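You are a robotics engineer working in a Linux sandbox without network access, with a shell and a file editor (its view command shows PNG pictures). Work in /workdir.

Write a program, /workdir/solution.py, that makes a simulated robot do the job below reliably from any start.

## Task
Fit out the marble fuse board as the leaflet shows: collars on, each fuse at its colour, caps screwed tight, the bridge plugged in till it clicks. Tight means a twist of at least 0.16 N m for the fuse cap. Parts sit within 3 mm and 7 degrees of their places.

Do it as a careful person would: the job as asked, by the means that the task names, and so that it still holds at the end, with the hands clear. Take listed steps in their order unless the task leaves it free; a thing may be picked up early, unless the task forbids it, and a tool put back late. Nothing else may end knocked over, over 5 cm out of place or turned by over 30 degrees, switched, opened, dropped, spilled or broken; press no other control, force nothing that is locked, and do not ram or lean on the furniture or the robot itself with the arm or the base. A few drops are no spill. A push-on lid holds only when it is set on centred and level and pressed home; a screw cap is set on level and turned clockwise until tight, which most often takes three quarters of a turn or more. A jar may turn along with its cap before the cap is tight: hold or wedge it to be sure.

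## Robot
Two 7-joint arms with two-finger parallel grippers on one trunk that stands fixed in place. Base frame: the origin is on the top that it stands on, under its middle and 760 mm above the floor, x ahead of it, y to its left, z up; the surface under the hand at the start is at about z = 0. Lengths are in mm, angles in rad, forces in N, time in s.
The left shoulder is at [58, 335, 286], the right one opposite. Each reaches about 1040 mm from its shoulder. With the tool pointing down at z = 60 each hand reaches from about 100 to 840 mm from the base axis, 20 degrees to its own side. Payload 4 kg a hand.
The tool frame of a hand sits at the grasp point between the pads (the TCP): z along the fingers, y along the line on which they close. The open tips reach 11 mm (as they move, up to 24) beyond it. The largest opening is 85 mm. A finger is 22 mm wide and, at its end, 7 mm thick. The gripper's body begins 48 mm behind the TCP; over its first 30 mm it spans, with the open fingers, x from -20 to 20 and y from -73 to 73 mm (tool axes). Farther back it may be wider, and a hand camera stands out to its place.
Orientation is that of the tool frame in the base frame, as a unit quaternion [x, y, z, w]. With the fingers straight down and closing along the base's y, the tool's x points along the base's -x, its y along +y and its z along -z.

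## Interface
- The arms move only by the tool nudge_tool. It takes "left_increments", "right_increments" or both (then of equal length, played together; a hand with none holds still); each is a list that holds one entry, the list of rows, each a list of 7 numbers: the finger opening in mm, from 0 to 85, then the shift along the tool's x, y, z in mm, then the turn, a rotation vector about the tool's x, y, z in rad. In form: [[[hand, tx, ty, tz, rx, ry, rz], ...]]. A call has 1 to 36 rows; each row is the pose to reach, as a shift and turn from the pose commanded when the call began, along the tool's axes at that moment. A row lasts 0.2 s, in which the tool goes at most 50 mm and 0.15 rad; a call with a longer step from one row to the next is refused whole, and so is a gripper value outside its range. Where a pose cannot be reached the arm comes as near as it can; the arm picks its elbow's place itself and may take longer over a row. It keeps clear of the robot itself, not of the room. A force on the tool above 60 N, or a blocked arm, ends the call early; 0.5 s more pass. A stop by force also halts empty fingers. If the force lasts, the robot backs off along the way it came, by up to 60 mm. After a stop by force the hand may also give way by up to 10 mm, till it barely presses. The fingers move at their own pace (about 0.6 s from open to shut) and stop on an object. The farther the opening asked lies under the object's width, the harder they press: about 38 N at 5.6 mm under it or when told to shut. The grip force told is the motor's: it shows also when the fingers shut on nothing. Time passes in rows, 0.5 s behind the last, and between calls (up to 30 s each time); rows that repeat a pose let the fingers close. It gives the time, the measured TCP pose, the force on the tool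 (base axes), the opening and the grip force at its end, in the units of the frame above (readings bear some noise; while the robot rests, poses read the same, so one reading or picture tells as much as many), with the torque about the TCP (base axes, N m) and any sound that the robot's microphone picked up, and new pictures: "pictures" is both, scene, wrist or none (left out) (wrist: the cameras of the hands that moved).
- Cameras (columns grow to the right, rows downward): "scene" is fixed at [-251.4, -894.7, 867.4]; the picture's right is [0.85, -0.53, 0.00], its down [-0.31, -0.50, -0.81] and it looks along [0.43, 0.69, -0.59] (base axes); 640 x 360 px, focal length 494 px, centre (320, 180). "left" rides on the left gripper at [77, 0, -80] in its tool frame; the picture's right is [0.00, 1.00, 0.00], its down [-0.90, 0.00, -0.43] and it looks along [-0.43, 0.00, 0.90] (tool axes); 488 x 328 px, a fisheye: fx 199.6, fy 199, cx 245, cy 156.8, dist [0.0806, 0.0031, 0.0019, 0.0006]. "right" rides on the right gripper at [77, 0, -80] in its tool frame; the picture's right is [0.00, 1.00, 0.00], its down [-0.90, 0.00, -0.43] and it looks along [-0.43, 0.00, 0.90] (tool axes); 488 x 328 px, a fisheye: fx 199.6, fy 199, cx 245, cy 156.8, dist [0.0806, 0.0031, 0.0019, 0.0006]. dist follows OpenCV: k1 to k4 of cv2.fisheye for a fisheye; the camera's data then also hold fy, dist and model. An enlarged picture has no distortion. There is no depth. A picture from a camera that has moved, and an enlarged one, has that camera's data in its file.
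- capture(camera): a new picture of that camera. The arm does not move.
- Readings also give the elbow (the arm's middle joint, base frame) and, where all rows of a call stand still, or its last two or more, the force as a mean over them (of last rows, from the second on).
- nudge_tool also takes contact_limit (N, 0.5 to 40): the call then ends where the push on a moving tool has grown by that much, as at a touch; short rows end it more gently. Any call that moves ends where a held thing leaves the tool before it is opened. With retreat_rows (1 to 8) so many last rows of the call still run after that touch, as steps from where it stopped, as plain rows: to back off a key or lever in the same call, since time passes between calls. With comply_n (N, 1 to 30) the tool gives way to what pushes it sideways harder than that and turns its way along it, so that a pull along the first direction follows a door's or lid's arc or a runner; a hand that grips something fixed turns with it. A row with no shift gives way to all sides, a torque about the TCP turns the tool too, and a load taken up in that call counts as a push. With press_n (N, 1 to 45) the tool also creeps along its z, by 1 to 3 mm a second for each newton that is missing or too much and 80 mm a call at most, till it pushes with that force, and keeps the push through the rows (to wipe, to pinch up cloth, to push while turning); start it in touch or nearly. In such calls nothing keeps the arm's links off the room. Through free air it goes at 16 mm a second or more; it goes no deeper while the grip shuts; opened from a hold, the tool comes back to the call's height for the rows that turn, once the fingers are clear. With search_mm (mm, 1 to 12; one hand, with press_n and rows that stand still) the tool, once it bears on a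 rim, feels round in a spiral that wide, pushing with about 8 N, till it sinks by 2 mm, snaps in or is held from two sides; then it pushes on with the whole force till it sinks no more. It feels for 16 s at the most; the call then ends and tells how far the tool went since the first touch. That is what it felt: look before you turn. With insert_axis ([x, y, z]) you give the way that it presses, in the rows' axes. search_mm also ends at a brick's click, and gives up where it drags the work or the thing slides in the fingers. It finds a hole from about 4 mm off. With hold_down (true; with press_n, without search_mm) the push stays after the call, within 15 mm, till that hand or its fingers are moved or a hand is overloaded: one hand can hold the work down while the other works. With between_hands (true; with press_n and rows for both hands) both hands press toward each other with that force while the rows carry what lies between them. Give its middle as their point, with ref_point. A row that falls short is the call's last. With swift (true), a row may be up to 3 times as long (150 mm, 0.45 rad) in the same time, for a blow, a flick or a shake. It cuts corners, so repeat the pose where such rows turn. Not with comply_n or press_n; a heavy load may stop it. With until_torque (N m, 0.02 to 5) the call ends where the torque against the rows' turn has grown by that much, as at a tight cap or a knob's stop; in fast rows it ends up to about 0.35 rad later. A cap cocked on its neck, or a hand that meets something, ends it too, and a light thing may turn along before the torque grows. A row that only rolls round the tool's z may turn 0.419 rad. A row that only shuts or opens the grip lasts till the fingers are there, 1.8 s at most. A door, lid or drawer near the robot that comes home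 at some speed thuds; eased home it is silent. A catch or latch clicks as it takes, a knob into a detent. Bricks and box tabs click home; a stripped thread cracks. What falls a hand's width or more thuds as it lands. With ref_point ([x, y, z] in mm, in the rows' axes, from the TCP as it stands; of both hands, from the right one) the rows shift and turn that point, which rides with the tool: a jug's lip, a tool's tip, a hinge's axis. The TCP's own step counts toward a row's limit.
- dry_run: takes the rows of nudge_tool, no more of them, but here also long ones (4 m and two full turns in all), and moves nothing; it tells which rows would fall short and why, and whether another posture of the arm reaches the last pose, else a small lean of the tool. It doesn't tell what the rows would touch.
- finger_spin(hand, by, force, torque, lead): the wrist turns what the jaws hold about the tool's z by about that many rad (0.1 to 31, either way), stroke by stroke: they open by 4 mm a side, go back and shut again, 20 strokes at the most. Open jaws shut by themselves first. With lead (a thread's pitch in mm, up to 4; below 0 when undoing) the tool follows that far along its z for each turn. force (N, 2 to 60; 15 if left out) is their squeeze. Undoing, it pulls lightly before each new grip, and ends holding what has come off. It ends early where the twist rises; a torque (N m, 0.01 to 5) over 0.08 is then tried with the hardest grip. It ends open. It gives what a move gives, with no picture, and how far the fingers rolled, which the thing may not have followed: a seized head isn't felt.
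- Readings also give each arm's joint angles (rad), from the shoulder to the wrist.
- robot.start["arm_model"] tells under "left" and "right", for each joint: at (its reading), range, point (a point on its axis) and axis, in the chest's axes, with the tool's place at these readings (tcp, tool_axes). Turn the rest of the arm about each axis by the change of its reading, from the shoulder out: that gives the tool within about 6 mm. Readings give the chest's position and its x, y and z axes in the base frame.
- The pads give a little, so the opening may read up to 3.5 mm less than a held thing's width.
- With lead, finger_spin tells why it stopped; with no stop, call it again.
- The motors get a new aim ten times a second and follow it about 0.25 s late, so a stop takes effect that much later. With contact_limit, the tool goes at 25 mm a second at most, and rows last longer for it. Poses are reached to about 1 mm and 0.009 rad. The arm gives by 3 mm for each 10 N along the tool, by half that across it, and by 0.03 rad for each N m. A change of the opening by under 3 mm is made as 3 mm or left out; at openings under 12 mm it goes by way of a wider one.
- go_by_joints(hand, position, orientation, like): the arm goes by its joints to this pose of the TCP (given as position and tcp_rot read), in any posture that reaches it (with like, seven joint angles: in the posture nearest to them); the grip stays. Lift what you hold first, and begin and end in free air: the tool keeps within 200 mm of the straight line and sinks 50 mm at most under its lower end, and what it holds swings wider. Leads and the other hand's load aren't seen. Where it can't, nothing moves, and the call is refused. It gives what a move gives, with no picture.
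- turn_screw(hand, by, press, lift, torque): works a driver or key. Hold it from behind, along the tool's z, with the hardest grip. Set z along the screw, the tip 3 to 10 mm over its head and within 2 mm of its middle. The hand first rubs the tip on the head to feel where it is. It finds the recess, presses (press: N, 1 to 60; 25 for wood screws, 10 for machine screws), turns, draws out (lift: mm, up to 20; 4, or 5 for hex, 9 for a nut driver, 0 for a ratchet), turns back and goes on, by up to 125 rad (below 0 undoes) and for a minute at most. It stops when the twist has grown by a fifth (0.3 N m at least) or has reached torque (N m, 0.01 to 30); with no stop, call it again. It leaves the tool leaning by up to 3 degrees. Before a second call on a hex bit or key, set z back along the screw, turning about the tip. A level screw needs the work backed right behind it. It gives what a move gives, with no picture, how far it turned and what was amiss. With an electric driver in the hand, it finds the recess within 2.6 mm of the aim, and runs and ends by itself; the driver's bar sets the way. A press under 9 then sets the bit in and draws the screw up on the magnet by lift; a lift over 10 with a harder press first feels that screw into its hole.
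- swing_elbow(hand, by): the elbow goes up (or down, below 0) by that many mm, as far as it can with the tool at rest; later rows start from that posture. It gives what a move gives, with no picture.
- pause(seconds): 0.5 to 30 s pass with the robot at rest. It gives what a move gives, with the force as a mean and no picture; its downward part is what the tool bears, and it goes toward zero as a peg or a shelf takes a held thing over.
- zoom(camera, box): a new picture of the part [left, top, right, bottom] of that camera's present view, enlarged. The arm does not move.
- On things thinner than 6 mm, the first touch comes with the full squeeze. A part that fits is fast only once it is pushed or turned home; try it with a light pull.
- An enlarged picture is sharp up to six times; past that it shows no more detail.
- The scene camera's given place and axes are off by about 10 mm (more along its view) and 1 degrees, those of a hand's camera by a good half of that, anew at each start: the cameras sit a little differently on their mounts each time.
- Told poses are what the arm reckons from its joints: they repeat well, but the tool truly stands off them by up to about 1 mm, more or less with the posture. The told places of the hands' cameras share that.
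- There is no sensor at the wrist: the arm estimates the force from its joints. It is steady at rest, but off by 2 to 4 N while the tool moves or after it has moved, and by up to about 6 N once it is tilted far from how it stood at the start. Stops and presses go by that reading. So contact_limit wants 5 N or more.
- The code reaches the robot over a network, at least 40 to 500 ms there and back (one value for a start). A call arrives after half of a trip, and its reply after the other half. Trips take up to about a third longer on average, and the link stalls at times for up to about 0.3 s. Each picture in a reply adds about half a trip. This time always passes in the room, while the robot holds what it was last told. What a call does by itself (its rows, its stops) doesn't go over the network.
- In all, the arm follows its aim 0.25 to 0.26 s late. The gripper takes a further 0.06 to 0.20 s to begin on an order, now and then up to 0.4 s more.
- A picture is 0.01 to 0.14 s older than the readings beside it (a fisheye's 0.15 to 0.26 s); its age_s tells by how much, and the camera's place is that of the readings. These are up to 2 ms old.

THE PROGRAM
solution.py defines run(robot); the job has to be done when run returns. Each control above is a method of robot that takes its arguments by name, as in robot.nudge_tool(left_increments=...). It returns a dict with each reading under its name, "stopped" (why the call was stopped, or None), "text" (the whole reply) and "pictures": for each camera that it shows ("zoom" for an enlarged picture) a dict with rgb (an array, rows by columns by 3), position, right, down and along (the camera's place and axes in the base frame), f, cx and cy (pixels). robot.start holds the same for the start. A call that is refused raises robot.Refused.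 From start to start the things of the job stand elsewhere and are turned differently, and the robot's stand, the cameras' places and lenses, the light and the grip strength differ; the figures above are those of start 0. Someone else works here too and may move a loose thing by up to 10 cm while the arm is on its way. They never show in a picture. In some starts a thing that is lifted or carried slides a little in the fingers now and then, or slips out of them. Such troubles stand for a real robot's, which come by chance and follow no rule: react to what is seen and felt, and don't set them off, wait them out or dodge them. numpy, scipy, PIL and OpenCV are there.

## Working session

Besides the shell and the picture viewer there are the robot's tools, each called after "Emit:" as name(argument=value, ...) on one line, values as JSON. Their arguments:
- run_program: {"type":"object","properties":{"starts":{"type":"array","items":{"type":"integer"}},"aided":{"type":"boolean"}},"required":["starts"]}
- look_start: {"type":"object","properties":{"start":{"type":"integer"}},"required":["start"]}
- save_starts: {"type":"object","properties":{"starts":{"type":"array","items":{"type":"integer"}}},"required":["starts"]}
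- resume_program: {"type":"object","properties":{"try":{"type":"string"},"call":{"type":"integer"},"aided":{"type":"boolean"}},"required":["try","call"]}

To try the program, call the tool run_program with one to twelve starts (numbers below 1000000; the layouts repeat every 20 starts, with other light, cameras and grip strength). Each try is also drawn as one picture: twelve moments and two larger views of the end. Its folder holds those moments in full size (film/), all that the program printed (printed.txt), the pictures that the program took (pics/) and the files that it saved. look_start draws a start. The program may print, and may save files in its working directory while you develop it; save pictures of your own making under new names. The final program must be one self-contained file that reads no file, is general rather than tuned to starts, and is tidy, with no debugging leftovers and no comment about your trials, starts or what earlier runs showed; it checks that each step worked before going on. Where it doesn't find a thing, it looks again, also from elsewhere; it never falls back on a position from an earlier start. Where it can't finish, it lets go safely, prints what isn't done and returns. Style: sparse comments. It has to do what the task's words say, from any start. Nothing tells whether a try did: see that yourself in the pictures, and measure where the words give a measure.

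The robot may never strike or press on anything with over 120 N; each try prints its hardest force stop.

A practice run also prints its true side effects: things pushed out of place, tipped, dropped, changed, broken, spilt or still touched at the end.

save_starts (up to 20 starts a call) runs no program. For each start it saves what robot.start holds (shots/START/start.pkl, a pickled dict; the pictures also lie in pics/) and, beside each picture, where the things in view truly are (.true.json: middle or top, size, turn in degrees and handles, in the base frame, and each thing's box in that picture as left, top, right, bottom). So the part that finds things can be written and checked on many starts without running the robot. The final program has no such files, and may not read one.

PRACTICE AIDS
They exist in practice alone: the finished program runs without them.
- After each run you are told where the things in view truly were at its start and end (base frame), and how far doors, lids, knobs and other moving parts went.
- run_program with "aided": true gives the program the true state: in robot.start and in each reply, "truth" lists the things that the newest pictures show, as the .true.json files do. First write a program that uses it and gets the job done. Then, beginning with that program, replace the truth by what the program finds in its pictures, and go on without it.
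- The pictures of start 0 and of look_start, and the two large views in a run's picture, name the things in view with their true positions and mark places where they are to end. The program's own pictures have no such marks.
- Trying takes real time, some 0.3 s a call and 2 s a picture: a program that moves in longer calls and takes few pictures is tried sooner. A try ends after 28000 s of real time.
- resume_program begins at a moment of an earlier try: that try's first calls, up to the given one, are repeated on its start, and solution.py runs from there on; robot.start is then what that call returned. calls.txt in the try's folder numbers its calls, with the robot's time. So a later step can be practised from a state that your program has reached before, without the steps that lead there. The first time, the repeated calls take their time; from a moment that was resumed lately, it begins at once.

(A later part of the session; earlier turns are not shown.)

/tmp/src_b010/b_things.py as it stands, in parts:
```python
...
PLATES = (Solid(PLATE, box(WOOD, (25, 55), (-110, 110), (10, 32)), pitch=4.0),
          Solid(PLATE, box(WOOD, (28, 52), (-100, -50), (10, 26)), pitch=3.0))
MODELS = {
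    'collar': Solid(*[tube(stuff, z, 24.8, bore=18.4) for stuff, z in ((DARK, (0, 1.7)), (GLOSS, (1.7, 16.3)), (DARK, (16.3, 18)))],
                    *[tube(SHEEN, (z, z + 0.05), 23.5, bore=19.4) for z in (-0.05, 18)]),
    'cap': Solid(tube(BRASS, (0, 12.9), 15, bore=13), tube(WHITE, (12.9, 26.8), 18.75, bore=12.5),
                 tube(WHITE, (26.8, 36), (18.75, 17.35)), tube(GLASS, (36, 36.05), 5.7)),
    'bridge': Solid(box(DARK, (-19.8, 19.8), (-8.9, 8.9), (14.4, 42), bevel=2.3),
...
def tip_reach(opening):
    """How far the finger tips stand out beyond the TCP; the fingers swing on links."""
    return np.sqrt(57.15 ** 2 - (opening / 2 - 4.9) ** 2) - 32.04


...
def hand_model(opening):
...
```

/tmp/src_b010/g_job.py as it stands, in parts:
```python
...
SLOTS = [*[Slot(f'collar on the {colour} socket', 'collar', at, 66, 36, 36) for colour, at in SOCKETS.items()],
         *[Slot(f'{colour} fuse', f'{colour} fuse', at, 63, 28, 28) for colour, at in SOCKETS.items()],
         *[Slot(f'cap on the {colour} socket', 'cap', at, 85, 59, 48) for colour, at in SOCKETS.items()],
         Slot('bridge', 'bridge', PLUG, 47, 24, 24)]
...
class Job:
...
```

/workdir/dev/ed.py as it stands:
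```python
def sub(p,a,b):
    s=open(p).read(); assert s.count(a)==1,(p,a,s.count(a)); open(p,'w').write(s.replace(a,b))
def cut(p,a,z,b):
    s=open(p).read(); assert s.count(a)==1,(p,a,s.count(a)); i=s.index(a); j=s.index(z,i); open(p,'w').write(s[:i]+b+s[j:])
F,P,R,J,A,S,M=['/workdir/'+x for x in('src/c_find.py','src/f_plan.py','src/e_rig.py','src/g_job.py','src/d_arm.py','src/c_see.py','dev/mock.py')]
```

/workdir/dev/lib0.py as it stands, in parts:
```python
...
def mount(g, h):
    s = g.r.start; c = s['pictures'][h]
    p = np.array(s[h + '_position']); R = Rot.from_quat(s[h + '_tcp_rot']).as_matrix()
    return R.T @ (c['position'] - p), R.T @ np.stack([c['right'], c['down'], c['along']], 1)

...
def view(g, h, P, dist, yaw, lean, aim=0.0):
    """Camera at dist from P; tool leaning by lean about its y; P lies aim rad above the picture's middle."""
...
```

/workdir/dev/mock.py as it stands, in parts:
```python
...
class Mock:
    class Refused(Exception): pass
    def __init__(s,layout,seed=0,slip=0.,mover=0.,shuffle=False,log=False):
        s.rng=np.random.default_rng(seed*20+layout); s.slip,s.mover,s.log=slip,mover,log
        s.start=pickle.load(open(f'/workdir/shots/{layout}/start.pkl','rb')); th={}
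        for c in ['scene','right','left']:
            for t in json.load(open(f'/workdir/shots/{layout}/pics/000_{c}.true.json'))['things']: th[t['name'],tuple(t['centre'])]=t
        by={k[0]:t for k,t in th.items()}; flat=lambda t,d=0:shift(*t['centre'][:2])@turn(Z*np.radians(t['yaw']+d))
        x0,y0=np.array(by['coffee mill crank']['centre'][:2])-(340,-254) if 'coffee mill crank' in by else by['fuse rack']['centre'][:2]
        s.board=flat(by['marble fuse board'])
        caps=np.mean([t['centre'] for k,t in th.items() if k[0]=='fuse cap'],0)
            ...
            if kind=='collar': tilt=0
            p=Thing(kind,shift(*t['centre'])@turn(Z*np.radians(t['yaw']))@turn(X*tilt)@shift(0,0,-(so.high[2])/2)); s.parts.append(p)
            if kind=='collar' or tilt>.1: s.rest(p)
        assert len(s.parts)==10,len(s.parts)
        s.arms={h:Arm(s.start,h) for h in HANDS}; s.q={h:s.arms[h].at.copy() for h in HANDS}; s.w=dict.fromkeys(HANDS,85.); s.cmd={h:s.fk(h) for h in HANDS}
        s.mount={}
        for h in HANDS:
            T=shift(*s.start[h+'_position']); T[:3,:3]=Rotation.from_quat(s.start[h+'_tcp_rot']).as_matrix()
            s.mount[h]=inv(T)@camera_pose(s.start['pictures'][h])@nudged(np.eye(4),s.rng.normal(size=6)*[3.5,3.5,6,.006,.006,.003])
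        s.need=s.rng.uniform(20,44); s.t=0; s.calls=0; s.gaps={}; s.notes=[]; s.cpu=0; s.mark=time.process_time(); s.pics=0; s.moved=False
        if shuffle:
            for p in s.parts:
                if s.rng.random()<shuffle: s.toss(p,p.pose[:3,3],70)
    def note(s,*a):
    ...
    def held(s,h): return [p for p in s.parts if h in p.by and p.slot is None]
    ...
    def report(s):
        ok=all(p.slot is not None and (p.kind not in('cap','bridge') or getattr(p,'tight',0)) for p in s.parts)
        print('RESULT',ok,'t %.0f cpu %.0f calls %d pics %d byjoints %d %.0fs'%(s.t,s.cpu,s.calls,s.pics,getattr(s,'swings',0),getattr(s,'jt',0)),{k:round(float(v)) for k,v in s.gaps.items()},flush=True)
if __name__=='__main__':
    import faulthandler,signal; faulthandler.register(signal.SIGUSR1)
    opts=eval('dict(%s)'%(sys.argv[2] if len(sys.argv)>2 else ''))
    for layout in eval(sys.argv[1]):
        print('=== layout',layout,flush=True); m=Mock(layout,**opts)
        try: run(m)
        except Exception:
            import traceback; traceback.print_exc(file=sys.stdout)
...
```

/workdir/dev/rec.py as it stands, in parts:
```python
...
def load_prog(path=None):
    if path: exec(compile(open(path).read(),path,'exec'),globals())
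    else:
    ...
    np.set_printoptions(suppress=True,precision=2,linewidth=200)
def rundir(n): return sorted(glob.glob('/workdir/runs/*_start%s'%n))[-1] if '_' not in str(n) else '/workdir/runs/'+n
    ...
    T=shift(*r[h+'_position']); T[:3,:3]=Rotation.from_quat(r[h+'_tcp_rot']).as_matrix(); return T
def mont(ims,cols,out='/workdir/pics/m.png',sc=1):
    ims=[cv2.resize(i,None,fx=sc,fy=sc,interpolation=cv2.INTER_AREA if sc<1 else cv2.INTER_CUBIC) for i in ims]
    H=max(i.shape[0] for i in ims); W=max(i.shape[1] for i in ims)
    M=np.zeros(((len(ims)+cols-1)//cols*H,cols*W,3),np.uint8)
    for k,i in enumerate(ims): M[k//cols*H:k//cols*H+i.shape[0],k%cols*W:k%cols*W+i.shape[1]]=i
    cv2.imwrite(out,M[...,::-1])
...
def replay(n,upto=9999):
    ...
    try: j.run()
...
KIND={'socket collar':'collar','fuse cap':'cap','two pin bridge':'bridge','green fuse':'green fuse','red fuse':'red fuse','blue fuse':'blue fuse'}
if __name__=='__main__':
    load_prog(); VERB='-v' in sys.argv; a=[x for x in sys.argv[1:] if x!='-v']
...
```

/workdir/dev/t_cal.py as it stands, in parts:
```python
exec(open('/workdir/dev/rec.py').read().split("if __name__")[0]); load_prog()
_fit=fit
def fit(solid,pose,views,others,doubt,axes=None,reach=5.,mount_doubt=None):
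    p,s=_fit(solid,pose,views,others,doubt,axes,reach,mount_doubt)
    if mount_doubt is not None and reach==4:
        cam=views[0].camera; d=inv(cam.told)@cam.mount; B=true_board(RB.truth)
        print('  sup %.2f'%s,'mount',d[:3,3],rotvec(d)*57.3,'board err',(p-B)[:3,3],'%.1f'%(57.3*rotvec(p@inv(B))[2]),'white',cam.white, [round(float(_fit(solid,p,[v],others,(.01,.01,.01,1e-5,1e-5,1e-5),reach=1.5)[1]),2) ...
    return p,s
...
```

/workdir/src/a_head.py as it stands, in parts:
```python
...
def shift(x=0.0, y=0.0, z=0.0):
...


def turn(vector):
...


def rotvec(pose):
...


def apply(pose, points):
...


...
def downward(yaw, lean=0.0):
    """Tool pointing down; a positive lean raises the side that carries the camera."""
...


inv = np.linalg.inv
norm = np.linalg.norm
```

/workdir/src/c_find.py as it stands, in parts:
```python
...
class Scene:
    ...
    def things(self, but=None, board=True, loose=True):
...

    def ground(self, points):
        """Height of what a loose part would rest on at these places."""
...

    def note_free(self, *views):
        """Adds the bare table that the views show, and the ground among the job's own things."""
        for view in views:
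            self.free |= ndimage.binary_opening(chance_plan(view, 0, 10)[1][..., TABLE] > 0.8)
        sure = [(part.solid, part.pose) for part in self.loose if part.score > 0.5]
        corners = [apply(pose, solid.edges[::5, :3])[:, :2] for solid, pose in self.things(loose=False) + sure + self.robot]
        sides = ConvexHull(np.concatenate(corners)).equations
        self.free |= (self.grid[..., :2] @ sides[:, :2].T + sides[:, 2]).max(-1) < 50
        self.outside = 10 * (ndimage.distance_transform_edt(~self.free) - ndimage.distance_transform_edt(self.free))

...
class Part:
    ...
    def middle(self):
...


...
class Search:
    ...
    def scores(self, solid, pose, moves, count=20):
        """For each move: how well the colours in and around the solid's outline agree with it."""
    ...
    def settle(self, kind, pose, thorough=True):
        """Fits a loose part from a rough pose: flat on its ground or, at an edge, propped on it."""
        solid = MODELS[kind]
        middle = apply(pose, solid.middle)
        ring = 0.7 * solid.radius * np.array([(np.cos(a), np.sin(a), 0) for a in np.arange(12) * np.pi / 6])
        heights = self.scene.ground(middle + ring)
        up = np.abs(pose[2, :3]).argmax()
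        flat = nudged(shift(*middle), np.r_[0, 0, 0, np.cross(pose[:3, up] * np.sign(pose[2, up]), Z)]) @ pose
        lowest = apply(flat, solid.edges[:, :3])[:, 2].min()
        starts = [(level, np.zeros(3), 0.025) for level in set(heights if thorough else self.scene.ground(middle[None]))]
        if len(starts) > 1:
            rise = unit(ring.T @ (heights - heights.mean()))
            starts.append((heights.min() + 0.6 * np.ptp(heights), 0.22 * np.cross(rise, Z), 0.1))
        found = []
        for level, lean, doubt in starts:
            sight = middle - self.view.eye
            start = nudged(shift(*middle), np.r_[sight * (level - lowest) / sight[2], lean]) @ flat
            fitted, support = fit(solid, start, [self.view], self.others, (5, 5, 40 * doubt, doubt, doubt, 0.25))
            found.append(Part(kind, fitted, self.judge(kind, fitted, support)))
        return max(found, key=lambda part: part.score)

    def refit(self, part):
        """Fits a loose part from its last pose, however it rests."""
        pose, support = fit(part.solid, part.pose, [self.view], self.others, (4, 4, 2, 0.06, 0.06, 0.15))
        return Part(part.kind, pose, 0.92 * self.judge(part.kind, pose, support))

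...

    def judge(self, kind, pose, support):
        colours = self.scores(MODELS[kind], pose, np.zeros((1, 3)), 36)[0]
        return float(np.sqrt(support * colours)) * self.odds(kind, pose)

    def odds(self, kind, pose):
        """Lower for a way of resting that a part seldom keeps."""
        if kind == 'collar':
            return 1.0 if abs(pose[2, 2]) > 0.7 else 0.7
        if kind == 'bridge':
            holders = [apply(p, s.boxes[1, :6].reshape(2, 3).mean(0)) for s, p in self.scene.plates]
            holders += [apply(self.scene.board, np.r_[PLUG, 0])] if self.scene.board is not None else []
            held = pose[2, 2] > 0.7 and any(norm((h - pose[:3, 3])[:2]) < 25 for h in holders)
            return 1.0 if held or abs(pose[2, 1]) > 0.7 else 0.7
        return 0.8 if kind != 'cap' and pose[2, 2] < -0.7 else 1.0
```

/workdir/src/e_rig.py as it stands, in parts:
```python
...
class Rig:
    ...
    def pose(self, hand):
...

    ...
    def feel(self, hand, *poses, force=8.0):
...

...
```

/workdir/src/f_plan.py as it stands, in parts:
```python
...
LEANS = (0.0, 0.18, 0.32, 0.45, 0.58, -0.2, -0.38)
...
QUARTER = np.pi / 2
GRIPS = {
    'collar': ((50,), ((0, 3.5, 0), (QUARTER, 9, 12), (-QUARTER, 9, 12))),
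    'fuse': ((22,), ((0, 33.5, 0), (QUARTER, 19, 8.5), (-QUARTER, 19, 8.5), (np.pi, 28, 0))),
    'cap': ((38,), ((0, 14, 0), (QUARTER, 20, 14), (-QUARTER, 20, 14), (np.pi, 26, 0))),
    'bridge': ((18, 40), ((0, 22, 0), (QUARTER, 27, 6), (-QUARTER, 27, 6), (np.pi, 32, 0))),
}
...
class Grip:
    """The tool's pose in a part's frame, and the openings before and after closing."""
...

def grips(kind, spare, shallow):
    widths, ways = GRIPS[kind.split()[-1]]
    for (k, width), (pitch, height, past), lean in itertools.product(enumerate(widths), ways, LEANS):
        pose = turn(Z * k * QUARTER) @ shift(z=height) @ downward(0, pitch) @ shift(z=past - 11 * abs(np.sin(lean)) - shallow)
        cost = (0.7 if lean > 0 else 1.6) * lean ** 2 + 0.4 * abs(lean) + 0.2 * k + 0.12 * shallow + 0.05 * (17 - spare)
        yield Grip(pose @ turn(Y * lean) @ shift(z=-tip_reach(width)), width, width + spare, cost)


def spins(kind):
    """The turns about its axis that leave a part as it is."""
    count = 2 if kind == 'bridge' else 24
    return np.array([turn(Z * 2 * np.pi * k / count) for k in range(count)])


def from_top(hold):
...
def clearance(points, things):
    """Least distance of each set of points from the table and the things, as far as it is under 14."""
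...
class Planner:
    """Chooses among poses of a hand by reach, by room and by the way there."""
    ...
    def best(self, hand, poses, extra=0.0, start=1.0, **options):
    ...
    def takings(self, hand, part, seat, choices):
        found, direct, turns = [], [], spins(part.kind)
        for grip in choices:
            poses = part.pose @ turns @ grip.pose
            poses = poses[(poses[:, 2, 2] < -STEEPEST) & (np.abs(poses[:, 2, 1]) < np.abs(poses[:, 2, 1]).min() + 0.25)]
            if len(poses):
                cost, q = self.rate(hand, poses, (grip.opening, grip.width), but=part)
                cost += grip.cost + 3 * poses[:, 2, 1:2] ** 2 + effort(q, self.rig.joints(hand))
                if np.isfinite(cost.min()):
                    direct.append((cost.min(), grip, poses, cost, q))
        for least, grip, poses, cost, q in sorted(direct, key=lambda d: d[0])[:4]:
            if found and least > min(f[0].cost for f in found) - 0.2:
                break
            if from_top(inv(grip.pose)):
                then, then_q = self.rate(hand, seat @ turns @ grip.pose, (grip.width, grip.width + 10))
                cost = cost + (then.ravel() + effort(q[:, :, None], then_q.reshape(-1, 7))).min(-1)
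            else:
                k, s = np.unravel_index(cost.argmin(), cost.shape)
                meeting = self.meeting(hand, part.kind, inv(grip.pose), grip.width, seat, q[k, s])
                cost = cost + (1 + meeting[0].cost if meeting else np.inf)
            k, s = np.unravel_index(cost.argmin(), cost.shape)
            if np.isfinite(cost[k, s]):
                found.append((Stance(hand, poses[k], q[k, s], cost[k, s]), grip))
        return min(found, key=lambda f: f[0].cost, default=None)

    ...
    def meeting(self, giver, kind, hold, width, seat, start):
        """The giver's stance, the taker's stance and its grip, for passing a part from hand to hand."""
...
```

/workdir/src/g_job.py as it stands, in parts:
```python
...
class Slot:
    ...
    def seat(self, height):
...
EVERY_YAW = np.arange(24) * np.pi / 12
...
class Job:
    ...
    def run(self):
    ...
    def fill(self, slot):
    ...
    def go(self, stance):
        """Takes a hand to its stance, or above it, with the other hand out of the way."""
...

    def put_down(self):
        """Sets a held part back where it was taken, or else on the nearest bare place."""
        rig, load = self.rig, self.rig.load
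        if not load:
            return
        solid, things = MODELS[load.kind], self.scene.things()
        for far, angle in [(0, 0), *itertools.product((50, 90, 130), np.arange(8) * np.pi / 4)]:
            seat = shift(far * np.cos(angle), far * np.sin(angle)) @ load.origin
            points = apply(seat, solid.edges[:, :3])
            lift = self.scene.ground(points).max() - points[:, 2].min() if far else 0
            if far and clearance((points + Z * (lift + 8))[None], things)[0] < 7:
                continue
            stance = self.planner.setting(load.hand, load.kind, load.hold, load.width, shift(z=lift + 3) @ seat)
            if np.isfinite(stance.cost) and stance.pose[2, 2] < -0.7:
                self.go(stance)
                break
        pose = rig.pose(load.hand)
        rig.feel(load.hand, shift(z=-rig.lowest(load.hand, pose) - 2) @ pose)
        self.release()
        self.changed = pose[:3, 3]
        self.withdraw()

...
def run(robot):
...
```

```bash
cd /workdir; cat > /tmp/ex_scenes.py <<'EOF'
exec(open('/workdir/dev/rec.py').read().split("if __name__")[0])
import sys
n=sys.argv[1]
load_prog(rundir(n)+'/program.py')
log=[]
orig=Planner.taking
def taking(self,part,seat):
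    r=orig(self,part,seat)
    if part.kind=='bridge':
        sc=self.scene
        log.append(dict(board=sc.board,plates=[(PLATES.index(s),p) for s,p in sc.plates],loose=[(p.kind,p.pose,p.score) for p in sc.loose],pose=part.pose,ok=r is not None))
    return r
Planner.taking=taking
j,rb=replay(n)
for l in log: print(n,apply(l['pose'],MODELS['bridge'].middle),l['pose'][2,:3],l['ok'])
pickle.dump(log,open('/tmp/scenes_%s.pkl'%n,'wb'))
EOF
ls runs | tail -30; (for n in 104 109 100 101 102 103; do python3 /tmp/ex_scenes.py $n 2>&1 | tail -6; done > /tmp/o1.txt &  for n in 107 112 113 115 118 119; do python3 /tmp/ex_scenes.py $n 2>&1 | tail -6; done > /tmp/o2.txt; wait); cat /tmp/o1.txt /tmp/o2.txt
```

```text
004_start2
005_start3
006_start22
006_start26
006_start32
006_start38
007_start23
007_start24
007_start25
007_start28
007_start29
007_start30
007_start33
007_start39
009_start15
009_start35
009_start55
009_start75
010_start100
010_start101
010_start102
010_start103
010_start104
010_start107
010_start109
010_start112
010_start113
010_start115
010_start118
010_start119
104 [ 214.2  -288.33   18.46] [0.01 1.   0.  ] False
104 [ 214.2  -288.33   18.46] [0.01 1.   0.  ] False
104 [ 213.66 -288.23   18.76] [-0.    1.   -0.01] False
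104 [ 213.66 -288.23   18.76] [-0.    1.   -0.01] False
104 [ 213.66 -288.23   18.76] [-0.    1.   -0.01] False
104 [ 214.23 -288.09   18.72] [ 0.    1.   -0.01] False
109 [ 318.31 -366.97    7.18] [-0.01  1.    0.01] False
109 [ 317.55 -366.37   12.25] [0.15 0.98 0.16] True
109 [ 318.63 -367.35    8.79] [ 0.    1.   -0.03] True
109 [ 318.91 -367.26    7.1 ] [0.01 1.   0.01] False
109 [ 318.62 -368.03    8.29] [-0.03  1.    0.01] True
109 [ 318.54 -366.94    7.24] [0.   1.   0.02] False
bridge: the arm fell short
100 [ 303.99 -372.95    8.46] [0.01 1.   0.02] True
100 [ 304.88 -373.88    7.8 ] [-0.01  1.    0.03] True
cap on the green socket: the part slipped out of the fingers
cap on the green socket: the fingers did not close on the part
101 [ 339.39 -329.67    8.53] [-0.01  1.    0.01] True
101 [ 340.84 -328.55    6.95] [-0.01  1.    0.02] True
102 [ 283.55 -375.38    8.36] [-0.04  1.    0.  ] False
102 [ 283.33 -374.58    8.22] [-0.01  1.    0.02] True
102 [ 283.21 -375.27    8.45] [-0.01  1.    0.  ] True
102 [ 287.03 -375.56    8.31] [-0.    1.    0.05] True
102 [ 286.07 -375.67    7.42] [-0.    1.    0.04] True
102 [ 286.54 -376.27    7.84] [-0.  1. -0.] True
cap on the red socket: the fingers did not close on the part
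bridge: the arm fell short
103 [ 350.1  -354.23   30.87] [-0.  0.  1.] True
103 [ 349.82 -355.67   31.14] [0.02 0.   1.  ] True
103 [ 351.02 -354.85   30.94] [0.01 0.   1.  ] True
bridge: the arm fell short
107 [ 282.33 -381.58    7.54] [0.04 1.   0.03] True
107 [ 282.49 -382.1     8.09] [0.01 1.   0.04] True
112 [ 255.85 -373.9    18.07] [-0.01  1.   -0.03] True
112 [ 254.82 -375.06   18.53] [0.   1.   0.04] True
113 [ 317.93 -388.42    8.23] [0.   1.   0.01] True
113 [ 317.13 -388.72    7.78] [0.01 1.   0.01] True
115 [ 348.75 -371.61   30.54] [-0.01  0.    1.  ] True
115 [ 347.47 -372.47   30.37] [-0. -0.  1.] True
118 [ 344.81 -337.23   30.59] [-0.01  0.    1.  ] True
118 [ 343.55 -338.91   30.34] [-0.  0.  1.] True
bridge: the arm fell short
119 [ 352.67 -345.53    8.43] [ 0.  1. -0.] True
119 [ 352.92 -345.93    8.77] [ 0.01  0.99 -0.1 ] True
```

```bash
cd /workdir; cat > dev/t_bridge.py <<'EOF'
import sys,glob
exec(open('/workdir/dev/mock.py').read().split("if __name__")[0])
def setup(lay,l):
    m=Mock(lay); j=Job(m); sc=j.scene
    sc.board=l['board']; sc.plates=[(PLATES[k],p) for k,p in l['plates']]
    sc.loose=[Part('bridge',l['pose'],.9)]
    for slot in SLOTS[:-1]: sc.fitted[slot]=slot.kind,slot.seat(slot.home)
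    sc.note_free(); sc.outside[:]=-100
    return j,sc.loose[0]
if __name__=='__main__':
  ims=[]
  for f in sorted(glob.glob('/tmp/scenes_*.pkl')):
    n=int(f.split('_')[1][:-4]); L=pickle.load(open(f,'rb'))
    for l in L[-1:]:
        j,part=setup(n%20,l); t=time.time()
        plan=j.planner.taking(part,j.scene.board@SLOTS[-1].seat(24))
        print(n,part.middle.round(1),l['ok'],None if plan is None else (plan[0].hand,round(float(plan[0].cost),2),plan[1].width,plan[1].opening,bool(from_top(inv(plan[1].pose))),plan[0].pose[2,:3].round(2)),'%.1fs'%(time.time()-t))
        im=np.full((400,400,3),255,np.uint8); px=lambda P:(np.c_[200-2*(P[:,1]-part.middle[1]),200-2*(P[:,0]-part.middle[0])]).astype(int)
        for so,po in j.scene.things():
            for p in px(apply(po,so.edges[:,:3])): cv2.circle(im,tuple(p),1,(0,0,0),-1)
        if plan:
            P=apply(plan[0].pose,hand_model(round(plan[1].opening)).edges[:,:3])
            for p in px(P[P[:,2]<50]): cv2.circle(im,tuple(p),1,(0,0,255),-1)
        cv2.putText(im,str(n),(5,25),0,.8,(255,0,0),2); ims.append(im)
  cv2.imwrite('/workdir/pics/m.png',np.vstack([np.hstack(ims[k:k+4]) for k in range(0,12,4)]))
EOF
python3 dev/t_bridge.py
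```

```text
100 [ 304.9 -373.9    7.8] True ('right', 3.43, 40, 57, False, array([ 0.57,  0.01, -0.82])) 1.5s
101 [ 340.8 -328.6    6.9] True ('right', 3.44, 40, 57, False, array([ 0.2 ,  0.01, -0.98])) 1.5s
102 [ 286.5 -376.3    7.8] True ('right', 5.34, 40, 50, False, array([ 0.18, -0.  , -0.98])) 0.9s
103 [ 351.  -354.9   30.9] True ('right', 0.5, 40, 57, True, array([ 0.  ,  0.01, -1.  ])) 0.3s
104 [ 214.2 -288.1   18.7] False None 0.2s
107 [ 282.5 -382.1    8.1] True ('right', 2.98, 40, 57, False, array([ 0.35, -0.01, -0.94])) 1.6s
109 [ 318.5 -366.9    7.2] False None 0.2s
112 [ 254.8 -375.1   18.5] True ('right', 2.89, 40, 57, False, array([ 0.35, -0.  , -0.94])) 1.6s
113 [ 317.1 -388.7    7.8] True ('right', 4.29, 40, 52, False, array([ 0.16,  0.01, -0.99])) 1.0s
115 [ 347.5 -372.5   30.4] True ('right', 0.45, 40, 57, True, array([-0., -0., -1.])) 0.3s
118 [ 343.5 -338.9   30.3] True ('right', 0.51, 40, 57, True, array([ 0., -0., -1.])) 0.3s
119 [ 352.9 -345.9    8.8] True ('right', 3.18, 40, 57, False, array([-0.1 ,  0.01, -1.  ])) 1.6s
```

View /workdir/pics/m.png

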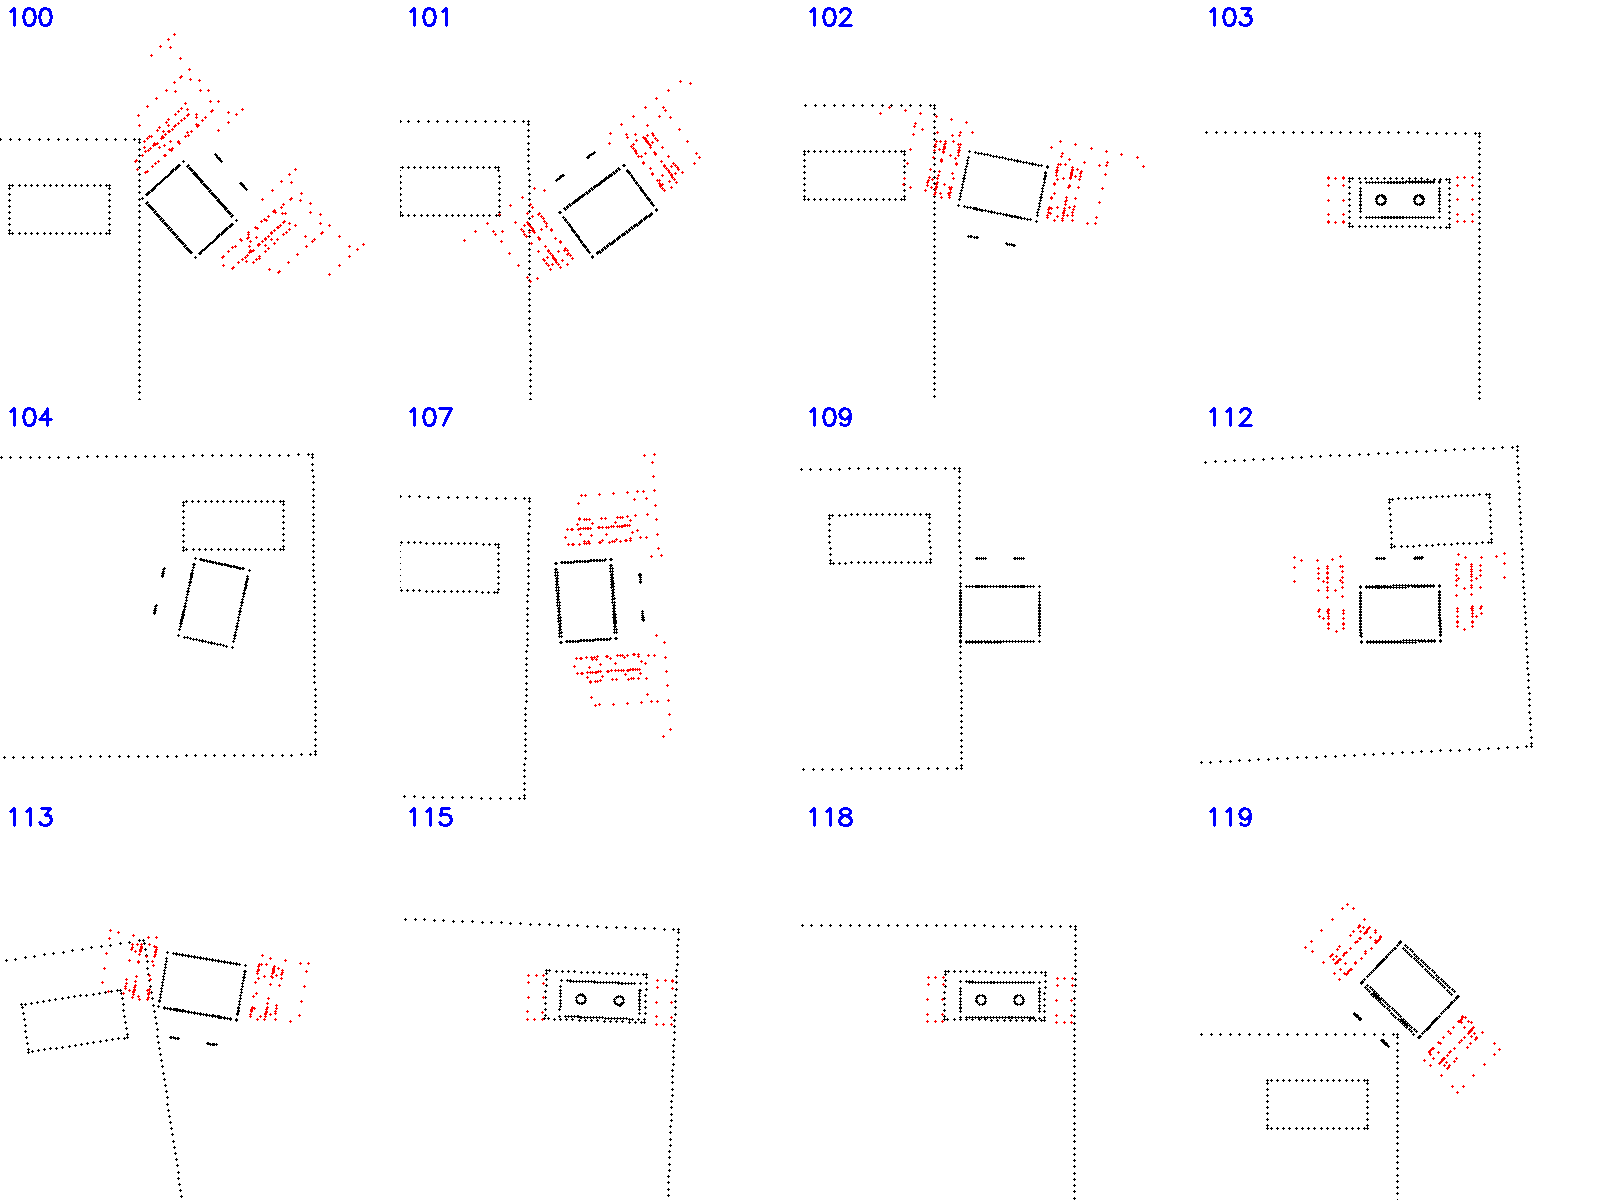

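```bash
cd /workdir; cat > /tmp/e2.py <<'EOF'
exec(open('/workdir/dev/ed.py').read())
cut(P,"def grips(kind, spare, shallow):","def spins(kind):",'''def grips(kind, spare, shallow):
    """The grips across a part and, dearer, those on its two ends."""
    (widths, ways), length = GRIPS[kind.split()[-1]], MODELS[kind].high[2]
    ways = [(*way, 0) for way in ways] + [(QUARTER, length / 2, ways[1][2], roll) for roll in (QUARTER, -QUARTER)]
    for (k, width), (pitch, height, past, roll), lean in itertools.product(enumerate(widths), ways, LEANS):
        width, depth = length if roll else width, past - 11 * abs(np.sin(lean)) - shallow
        pose = turn(Z * k * QUARTER) @ shift(z=height) @ downward(0, pitch) @ turn(Z * roll) @ shift(z=depth)
        cost = (0.7 if lean > 0 else 1.6) * lean ** 2 + 0.4 * abs(lean) + 0.2 * k + 0.12 * shallow + 0.05 * (17 - spare) + abs(roll)
        yield Grip(pose @ turn(Y * lean) @ shift(z=-tip_reach(width)), width, width + spare, cost)


''')
sub(P,"cost = cost + (1 + meeting[0].cost if meeting else np.inf)","cost = cost + (1 + meeting[0].cost if meeting else 6)")
sub(F,"""            found.append(Part(kind, fitted, self.judge(kind, fitted, support)))
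""","""            found.append(self.judged(kind, fitted, support))
""")
sub(F,"""        return Part(part.kind, pose, 0.92 * self.judge(part.kind, pose, support))""","""        return self.judged(part.kind, pose, 0.85 * support)""")
cut(F,"    def judge(self, kind, pose, support):","    def odds(",'''    def judged(self, kind, pose, support):
        """The fitted part with its score, brought nearer to the eye if it has sunk into its ground."""
        colours = self.scores(MODELS[kind], pose, np.zeros((1, 3)), 36)[0]
        points = apply(pose, MODELS[kind].edges[:, :3])
        sight, sunk = points.mean(0) - self.view.eye, max(self.scene.ground(points).min() - points[:, 2].min(), 0)
        return Part(kind, shift(*sight * sunk / sight[2]) @ pose, float(np.sqrt(support * colours)) * self.odds(kind, pose))

''')
EOF
python3 /tmp/e2.py; grep -n "judge" src/*.py; python3 dev/t_bridge.py
```

```text
src/c_find.py:283:            found.append(self.judged(kind, fitted, support))
src/c_find.py:289:        return self.judged(part.kind, pose, 0.85 * support)
src/c_find.py:295:    def judged(self, kind, pose, support):
100 [ 304.9 -373.9    7.8] True ('right', 3.43, 40, 57, False, array([ 0.57,  0.01, -0.82])) 1.6s
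101 [ 340.8 -328.6    6.9] True ('right', 3.44, 40, 57, False, array([ 0.2 ,  0.01, -0.98])) 1.6s
102 [ 286.5 -376.3    7.8] True ('right', 5.84, np.float64(42.0), np.float64(59.0), False, array([ 0.43, -0.  , -0.9 ])) 1.8s
103 [ 351.  -354.9   30.9] True ('right', 0.5, 40, 57, True, array([ 0.  ,  0.01, -1.  ])) 0.3s
104 [ 214.2 -288.1   18.7] False ('right', 5.58, np.float64(42.0), np.float64(59.0), False, array([ 0.43,  0.01, -0.9 ])) 1.9s
107 [ 282.5 -382.1    8.1] True ('right', 2.98, 40, 57, False, array([ 0.35, -0.01, -0.94])) 1.6s
109 [ 318.5 -366.9    7.2] False ('right', 4.99, np.float64(42.0), np.float64(59.0), False, array([ 0.18, -0.02, -0.98])) 2.1s
112 [ 254.8 -375.1   18.5] True ('right', 2.89, 40, 57, False, array([ 0.35, -0.  , -0.94])) 1.7s
113 [ 317.1 -388.7    7.8] True ('right', 5.48, np.float64(42.0), np.float64(59.0), False, array([ 0.32,  0.01, -0.95])) 2.1s
115 [ 347.5 -372.5   30.4] True ('right', 0.45, 40, 57, True, array([-0., -0., -1.])) 0.3s
118 [ 343.5 -338.9   30.3] True ('right', 0.51, 40, 57, True, array([ 0., -0., -1.])) 0.3s
119 [ 352.9 -345.9    8.8] True ('right', 3.18, 40, 57, False, array([-0.1 ,  0.01, -1.  ])) 1.8s
```

```bash
cd /workdir; cat > /tmp/e3.py <<'EOF'
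exec(open('/workdir/dev/ed.py').read())
cut(J,"    def put_down(self):","        pose = rig.pose(load.hand)\n        rig.feel(load.hand, shift(z=-rig.lowest",'''    def put_down(self):
        """Sets a held part on a bare place near where it was taken, the same way up."""
        rig, load = self.rig, self.rig.load
        if not load:
            return
        solid = MODELS[load.kind]
        foot = np.r_[apply(load.origin, solid.middle)[:2], apply(load.origin, solid.edges[:, :3])[:, 2].min()]
        poses = np.array([turn(Z * yaw) for yaw in EVERY_YAW]) @ shift(*-foot) @ load.origin @ inv(load.hold)
        spots = [*itertools.islice(self.scene.bare_spots(foot, solid.radius + 14), 0, 30, 3), foot]
        stances = [self.planner.best(load.hand, shift(*spot + 4 * Z) @ poses, 0.01 * norm(spot - foot) + 4 * (spot is foot),
                                     openings=(load.width, load.width + 10)) for spot in spots]
        stance = min(stances, key=lambda stance: stance.cost)
        if np.isfinite(stance.cost):
            self.go(stance)
''')
sub(F,'''    def note_free(self, *views):''','''    def bare_spots(self, near, radius):
        """Level places on the table or a plate with nothing standing within the radius, the nearest first."""
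        disc = np.array([(r * np.cos(a), r * np.sin(a), 0) for r in (radius / 2, radius) for a in np.arange(16) * np.pi / 8])
        spots = self.grid[::2, ::2][self.outside[::2, ::2] < -radius - 10]
        for spot in spots[np.argsort(norm(spots - near, axis=1))]:
            heights = self.ground(spot + disc)
            if heights.max() == heights.min() < 15 and clearance(spot + disc + Z * (heights[0] + 9), self.things() + self.robot) > 8:
                yield spot + Z * heights[0]

    def note_free(self, *views):''')
EOF
python3 /tmp/e3.py; (timeout 560 python3 -u dev/mock.py "[8,12]" > /tmp/m1.txt 2>&1 & timeout 560 python3 -u dev/mock.py "[4,14]" > /tmp/m2.txt 2>&1; wait); cat /tmp/m1.txt /tmp/m2.txt
```

```text
=== layout 8
   [mock 710] search bridge off 3.7
bridge: the part does not show in its place
bridge: no such part is to be found within reach
bridge: no such part is to be found within reach
bridge: no such part is to be found within reach
bridge: no such part is to be found within reach
bridge: no such part is to be found within reach
bridge: no such part is to be found within reach
bridge: no such part is to be found within reach
Not done: bridge
RESULT True t 1935 cpu 292 calls 740 pics 304 byjoints 72 233s {'leaflet': 34, 'mill': 62, 'nut': 21, 'crisper': 28, 'arms': 126, 'post': 41, '-swivel': -114, 'hands': 9}
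=== layout 12
   [mock 187] touch hand on 132.92614490761403
   [mock 686] search bridge off 2.4
The fuse board is fitted out.
RESULT True t 706 cpu 35 calls 266 pics 69 byjoints 19 53s {'leaflet': 68, 'mill': 74, 'nut': 23, 'crisper': 49, 'arms': 120, 'post': 24, '-swivel': -106, 'hands': 9}
=== layout 4
   [mock 691] search bridge off 4.2
bridge: the part does not show in its place
bridge: no such part is to be found within reach
The fuse board is fitted out.
RESULT True t 928 cpu 79 calls 344 pics 105 byjoints 15 54s {'leaflet': 69, 'mill': 46, 'nut': 24, 'crisper': 50, 'arms': 50, 'post': 22, '-swivel': -91, 'hands': 9}
=== layout 14
   [mock 161] touch hand on 132.92614490761403
   [mock 166] search collar off 0.6
   [mock 642] touch hand on 137.76227511348833
bridge: the bridge is not in its socket
bridge: no such part is to be found within reach
bridge: no such part is to be found within reach
bridge: no such part is to be found within reach
bridge: no such part is to be found within reach
bridge: no such part is to be found within reach
bridge: no such part is to be found within reach
bridge: the bridge is not in its socket
Not done: bridge
RESULT False t 1809 cpu 268 calls 681 pics 288 byjoints 22 69s {'leaflet': 70, 'mill': 93, 'nut': 25, 'crisper': 39, 'arms': 54, 'post': 42, '-swivel': -84, 'hands': 9}
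```

```bash
cd /workdir; cat > /tmp/e4.py <<'EOF'
exec(open('/workdir/dev/ed.py').read())
sub(M,"shuffle=False,log=False):","shuffle=False,log=False,skip=0,stop=10):")
sub(M,"        if shuffle:\n","""        s.skip,s.stop=skip,stop
        for slot in SLOTS[:skip]:
            p=[p for p in s.parts if p.kind==slot.kind and p.slot is None][0]; p.slot=slot; p.pose=s.board@slot.seat(slot.home); p.tight=True
        if shuffle:
""")
sub(M,"if s.rng.random()<shuffle:","if p.slot is None and s.rng.random()<shuffle:")
sub(M,"        try: run(m)\n","""        try: mockrun(m)
""")
sub(M,"if __name__=='__main__':","""def mockrun(m):
    global JOB
    JOB=j=Job(m); fill=j.fill
    for slot in SLOTS[:m.skip]: j.scene.fitted[slot]=slot.kind,slot.seat(slot.home)
    j.fill=lambda slot: fill(slot) if m.skip<=SLOTS.index(slot)<m.stop else j.done.append(slot)
    j.run()
if __name__=='__main__':""")
EOF
python3 /tmp/e4.py; cat > /tmp/dbg.py <<'EOF'
exec(open('/workdir/dev/mock.py').read().split("if __name__")[0])
fi=Job.fit_in
def fit_in(s,hand,slot,heights):
    r=fi(s,hand,slot,heights); print('fit_in pic',m.pics,[(round(h),round(float(sc),2),p[:3,3].round(1).tolist()) for h,(sc,p) in zip(heights,r)]); return r
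Job.fit_in=fit_in
am=Job.aim
def aim(s,slot):
    r=am(s,slot); p=m.held(s.rig.load.hand)[0]; h=s.rig.load.hand
    e=inv(s.rig.load.hold)@p.by[h]
    print('aim pic',m.pics,'hold err',e[:3,3].round(1),rotvec(e).round(3),'board err',(s.scene.board-m.board)[:2,3].round(1),'mount err',(inv(m.mount[h])@s.rig.cameras[h].mount)[:3,3].round(1)); return r
Job.aim=aim
ATTEMPTS=2
opts=eval('dict(%s)'%(sys.argv[2] if len(sys.argv)>2 else ''))
for layout in eval(sys.argv[1]):
    m=Mock(layout,**opts); z=m.zoom
    def zoom(**k):
        r=z(**k); cv2.imwrite('/workdir/pics/mock%d_%03d.png'%(layout,m.pics),r['pictures']['zoom']['rgb'][...,::-1]); return r
    m.zoom=zoom
    print('== layout',layout); mockrun(m); m.report()
EOF
(timeout 560 python3 -u /tmp/dbg.py "[8,12]" skip=9 > /tmp/m1.txt 2>&1 & timeout 560 python3 -u /tmp/dbg.py "[4,14]" skip=9 > /tmp/m2.txt 2>&1; wait); cat /tmp/m1.txt /tmp/m2.txt
```

```text
== layout 8
Traceback (most recent call last):
  File "/workdir/src/g_job.py", line 51, in run
    if self.persist('finding the board', self.begin):
       ~~~~~~~~~~~~^^^^^^^^^^^^^^^^^^^^^^^^^^^^^^^^^
  File "/workdir/src/g_job.py", line 61, in persist
    step()
    ~~~~^^
  File "/workdir/src/g_job.py", line 148, in begin
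    stances = [self.planner.overlook(hand, OUTLOOKS[hand], 405, np.arange(-0.6, 0.7, 0.15)) for hand in HANDS]
               ~~~~~~~~~~~~~~~~~~~~~^^^^^^^^^^^^^^^^^^^^^^^^^^^^^^^^^^^^^^^^^^^^^^^^^^^^^^^
  File "/workdir/src/f_plan.py", line 169, in overlook
    return self.best(hand, poses)
           ~~~~~~~~~^^^^^^^^^^^^^
  File "/workdir/src/f_plan.py", line 134, in best
    cost, q = self.rate(hand, poses, **options)
              ~~~~~~~~~^^^^^^^^^^^^^^^^^^^^^^^^
  File "/workdir/src/f_plan.py", line 113, in rate
    things = self.scene.things(but)
  File "/workdir/src/c_find.py", line 25, in things
    things += [(MODELS[kind], self.board @ seat) for kind, seat in self.fitted.values()]
                              ~~~~~~~~~~~^~~~~~
ValueError: matmul: Input operand 0 does not have enough dimensions (has 0, gufunc core with signature (n?,k),(k,m?)->(n?,m?) requires 1)

During handling of the above exception, another exception occurred:

Traceback (most recent call last):
  File "/tmp/dbg.py", line 19, in <module>
    print('== layout',layout); mockrun(m); m.report()
                               ~~~~~~~^^^
  File "<string>", line 261, in mockrun
  File "/workdir/src/g_job.py", line 54, in run
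    self.end()
    ~~~~~~~~^^
  File "/workdir/src/g_job.py", line 89, in end
    step()
    ~~~~^^
  File "/workdir/src/g_job.py", line 143, in withdraw
    rig.rise(hand, self.level)
                   ^^^^^^^^^^
  File "/workdir/src/g_job.py", line 100, in level
    tops = [apply(pose, solid.edges[:, :3])[:, 2].max() for solid, pose in self.scene.things()]
                                                                           ~~~~~~~~~~~~~~~~~^^
  File "/workdir/src/c_find.py", line 25, in things
    things += [(MODELS[kind], self.board @ seat) for kind, seat in self.fitted.values()]
                              ~~~~~~~~~~~^~~~~~
ValueError: matmul: Input operand 0 does not have enough dimensions (has 0, gufunc core with signature (n?,k),(k,m?)->(n?,m?) requires 1)
== layout 4
Traceback (most recent call last):
  File "/workdir/src/g_job.py", line 51, in run
    if self.persist('finding the board', self.begin):
       ~~~~~~~~~~~~^^^^^^^^^^^^^^^^^^^^^^^^^^^^^^^^^
  File "/workdir/src/g_job.py", line 61, in persist
    step()
    ~~~~^^
  File "/workdir/src/g_job.py", line 148, in begin
    stances = [self.planner.overlook(hand, OUTLOOKS[hand], 405, np.arange(-0.6, 0.7, 0.15)) for hand in HANDS]
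               ~~~~~~~~~~~~~~~~~~~~~^^^^^^^^^^^^^^^^^^^^^^^^^^^^^^^^^^^^^^^^^^^^^^^^^^^^^^^
  File "/workdir/src/f_plan.py", line 169, in overlook
    return self.best(hand, poses)
           ~~~~~~~~~^^^^^^^^^^^^^
  File "/workdir/src/f_plan.py", line 134, in best
    cost, q = self.rate(hand, poses, **options)
              ~~~~~~~~~^^^^^^^^^^^^^^^^^^^^^^^^
  File "/workdir/src/f_plan.py", line 113, in rate
    things = self.scene.things(but)
  File "/workdir/src/c_find.py", line 25, in things
    things += [(MODELS[kind], self.board @ seat) for kind, seat in self.fitted.values()]
                              ~~~~~~~~~~~^~~~~~
ValueError: matmul: Input operand 0 does not have enough dimensions (has 0, gufunc core with signature (n?,k),(k,m?)->(n?,m?) requires 1)

During handling of the above exception, another exception occurred:

Traceback (most recent call last):
  File "/tmp/dbg.py", line 19, in <module>
    print('== layout',layout); mockrun(m); m.report()
                               ~~~~~~~^^^
  File "<string>", line 261, in mockrun
  File "/workdir/src/g_job.py", line 54, in run
    self.end()
    ~~~~~~~~^^
  File "/workdir/src/g_job.py", line 89, in end
    step()
    ~~~~^^
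  File "/workdir/src/g_job.py", line 143, in withdraw
    rig.rise(hand, self.level)
                   ^^^^^^^^^^
  File "/workdir/src/g_job.py", line 100, in level
    tops = [apply(pose, solid.edges[:, :3])[:, 2].max() for solid, pose in self.scene.things()]
                                                                           ~~~~~~~~~~~~~~~~~^^
  File "/workdir/src/c_find.py", line 25, in things
    things += [(MODELS[kind], self.board @ seat) for kind, seat in self.fitted.values()]
                              ~~~~~~~~~~~^~~~~~
ValueError: matmul: Input operand 0 does not have enough dimensions (has 0, gufunc core with signature (n?,k),(k,m?)->(n?,m?) requires 1)
```

```bash
cd /workdir; cat > /tmp/e5.py <<'EOF'
exec(open('/workdir/dev/ed.py').read())
sub(M,"""        for slot in SLOTS[:skip]:
            p=[p for p in s.parts if p.kind==slot.kind and p.slot is None][0]; p.slot=slot; p.pose=s.board@slot.seat(slot.home); p.tight=True
""","")
cut(M,"    for slot in SLOTS[:m.skip]: j.scene","    j.run()","""    def filled(slot):
        if m.skip<=SLOTS.index(slot)<m.stop: return fill(slot)
        j.done.append(slot)
        if SLOTS.index(slot)<m.skip:
            p=[p for p in m.parts if p.kind==slot.kind and p.slot is None][0]
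            j.scene.loose=[l for l in j.scene.loose if norm(l.middle-apply(p.pose,p.solid.middle))>20]
            p.slot=slot; p.pose=m.board@slot.seat(slot.home); p.tight=True; j.scene.fitted[slot]=slot.kind,slot.seat(slot.home)
    j.fill=filled
""")
EOF
python3 /tmp/e5.py; (timeout 560 python3 -u /tmp/dbg.py "[8,12]" skip=9 > /tmp/m1.txt 2>&1 & timeout 560 python3 -u /tmp/dbg.py "[4,14]" skip=9 > /tmp/m2.txt 2>&1; wait); cat /tmp/m1.txt /tmp/m2.txt | cut -c1-250
```

```text
== layout 8
aim pic 26 hold err [-0.2  3.4 -3.8] [-0.05 -0.   -0.01] board err [-0.   0.5] mount err [-0.2  0.2  0.7]
aim pic 27 hold err [-0.2  3.8 -4.6] [-0.07  0.01 -0.  ] board err [-0.1  0.2] mount err [-0.2  0.2  0.7]
   [mock 172] search bridge off 3.8
fit_in pic 28 [(24, 0.88, [66.0, 43.5, 26.6]), (33, 0.88, [66.0, 43.4, 26.7]), (39, 0.32, [66.7, 47.5, 40.2])]
bridge: the part does not show in its place
fit_in pic 29 [(24, 0.9, [68.0, 49.0, 28.8]), (33, 0.9, [68.0, 48.9, 29.2]), (39, 0.9, [68.1, 48.9, 29.5])]
fit_in pic 30 [(31, 0.9, [67.9, 48.9, 29.2]), (38, 0.9, [68.0, 48.9, 29.5]), (45, 0.64, [59.4, 49.8, 38.8])]
bridge: no such part is to be found within reach
Not done: bridge
RESULT True t 348 cpu 57 calls 153 pics 62 byjoints 22 63s {'leaflet': 73, 'mill': 80, 'nut': 84, 'crisper': 139, 'arms': 126, 'post': 49, '-swivel': -114, 'hands': 9}
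== layout 12
aim pic 24 hold err [-2.   1.2 -2.5] [ 0.03 -0.01  0.  ] board err [0.4 0.6] mount err [1.1 0.2 0.7]
aim pic 25 hold err [-2.1  0.8 -2.8] [ 0.01 -0.01  0.  ] board err [0.2 0.7] mount err [1.1 0.2 0.7]
   [mock 174] search bridge off 2.2
fit_in pic 26 [(24, 0.9, [63.9, 49.0, 26.3]), (33, 0.9, [63.8, 49.0, 26.5]), (39, 0.9, [63.8, 49.1, 26.6])]
The fuse board is fitted out.
RESULT True t 194 cpu 19 calls 89 pics 26 byjoints 20 60s {'leaflet': 71, 'mill': 81, 'nut': 3, 'crisper': 117, 'arms': 130, 'post': 73, '-swivel': -72, 'hands': 9}
== layout 4
aim pic 26 hold err [-0.5  4.  -5.9] [-0.03 -0.    0.  ] board err [-0.1 -0.2] mount err [-0.1  0.   0.6]
aim pic 27 hold err [-0.5  4.4 -6.8] [-0.04 -0.01 -0.  ] board err [-0.2 -0.2] mount err [-0.1  0.   0.6]
   [mock 150] search bridge off 4.1
fit_in pic 28 [(24, 0.88, [65.7, 44.9, 26.9]), (33, 0.88, [65.7, 44.8, 27.1]), (39, 0.6, [65.8, 47.0, 27.4])]
bridge: the part does not show in its place
fit_in pic 29 [(24, 0.88, [65.8, 45.7, 27.2]), (33, 0.88, [65.8, 45.6, 27.5]), (39, 0.88, [66.2, 45.6, 27.2])]
The fuse board is fitted out.
RESULT True t 171 cpu 26 calls 78 pics 29 byjoints 0 0s {'leaflet': 69, 'mill': 46, 'nut': 46, 'crisper': 156, 'arms': 64, 'post': 50, '-swivel': -95, 'hands': 8}
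== layout 14
   [mock 89] touch hand on 137.76227511348833
aim pic 26 hold err [-2.4 -0.3 -3.3] [-0.01  0.02  3.14] board err [-0.4 -0.5] mount err [-0.3  0.4  0.7]
aim pic 27 hold err [-2.1 -0.2 -3.2] [-0.02  0.01  3.14] board err [-0.4 -0.6] mount err [-0.3  0.4  0.7]
   [mock 129] search bridge off 1.9
fit_in pic 28 [(24, 0.9, [67.8, 49.0, 27.6]), (33, 0.9, [67.9, 49.0, 27.8]), (39, 0.73, [63.3, 49.0, 33.2])]
fit_in pic 29 [(24, 0.88, [67.2, 45.4, 29.7]), (33, 0.87, [67.9, 45.1, 31.7]), (39, 0.29, [65.5, 47.6, 38.3])]
bridge: the bridge is not in its socket
fit_in pic 30 [(24, 0.89, [64.2, 49.1, 28.4]), (33, 0.89, [64.2, 49.4, 28.9]), (39, 0.73, [59.3, 50.7, 47.7])]
fit_in pic 31 [(31, 0.89, [64.2, 49.5, 28.8]), (38, 0.73, [59.3, 50.6, 47.5]), (45, 0.77, [59.1, 50.4, 47.4])]
bridge: no such part is to be found within reach
Not done: bridge
RESULT False t 338 cpu 57 calls 146 pics 64 byjoints 2 9s {'leaflet': 71, 'mill': 93, 'nut': 84, 'crisper': 142, 'arms': 135, 'post': 53, '-swivel': -79, 'hands': 9}
```

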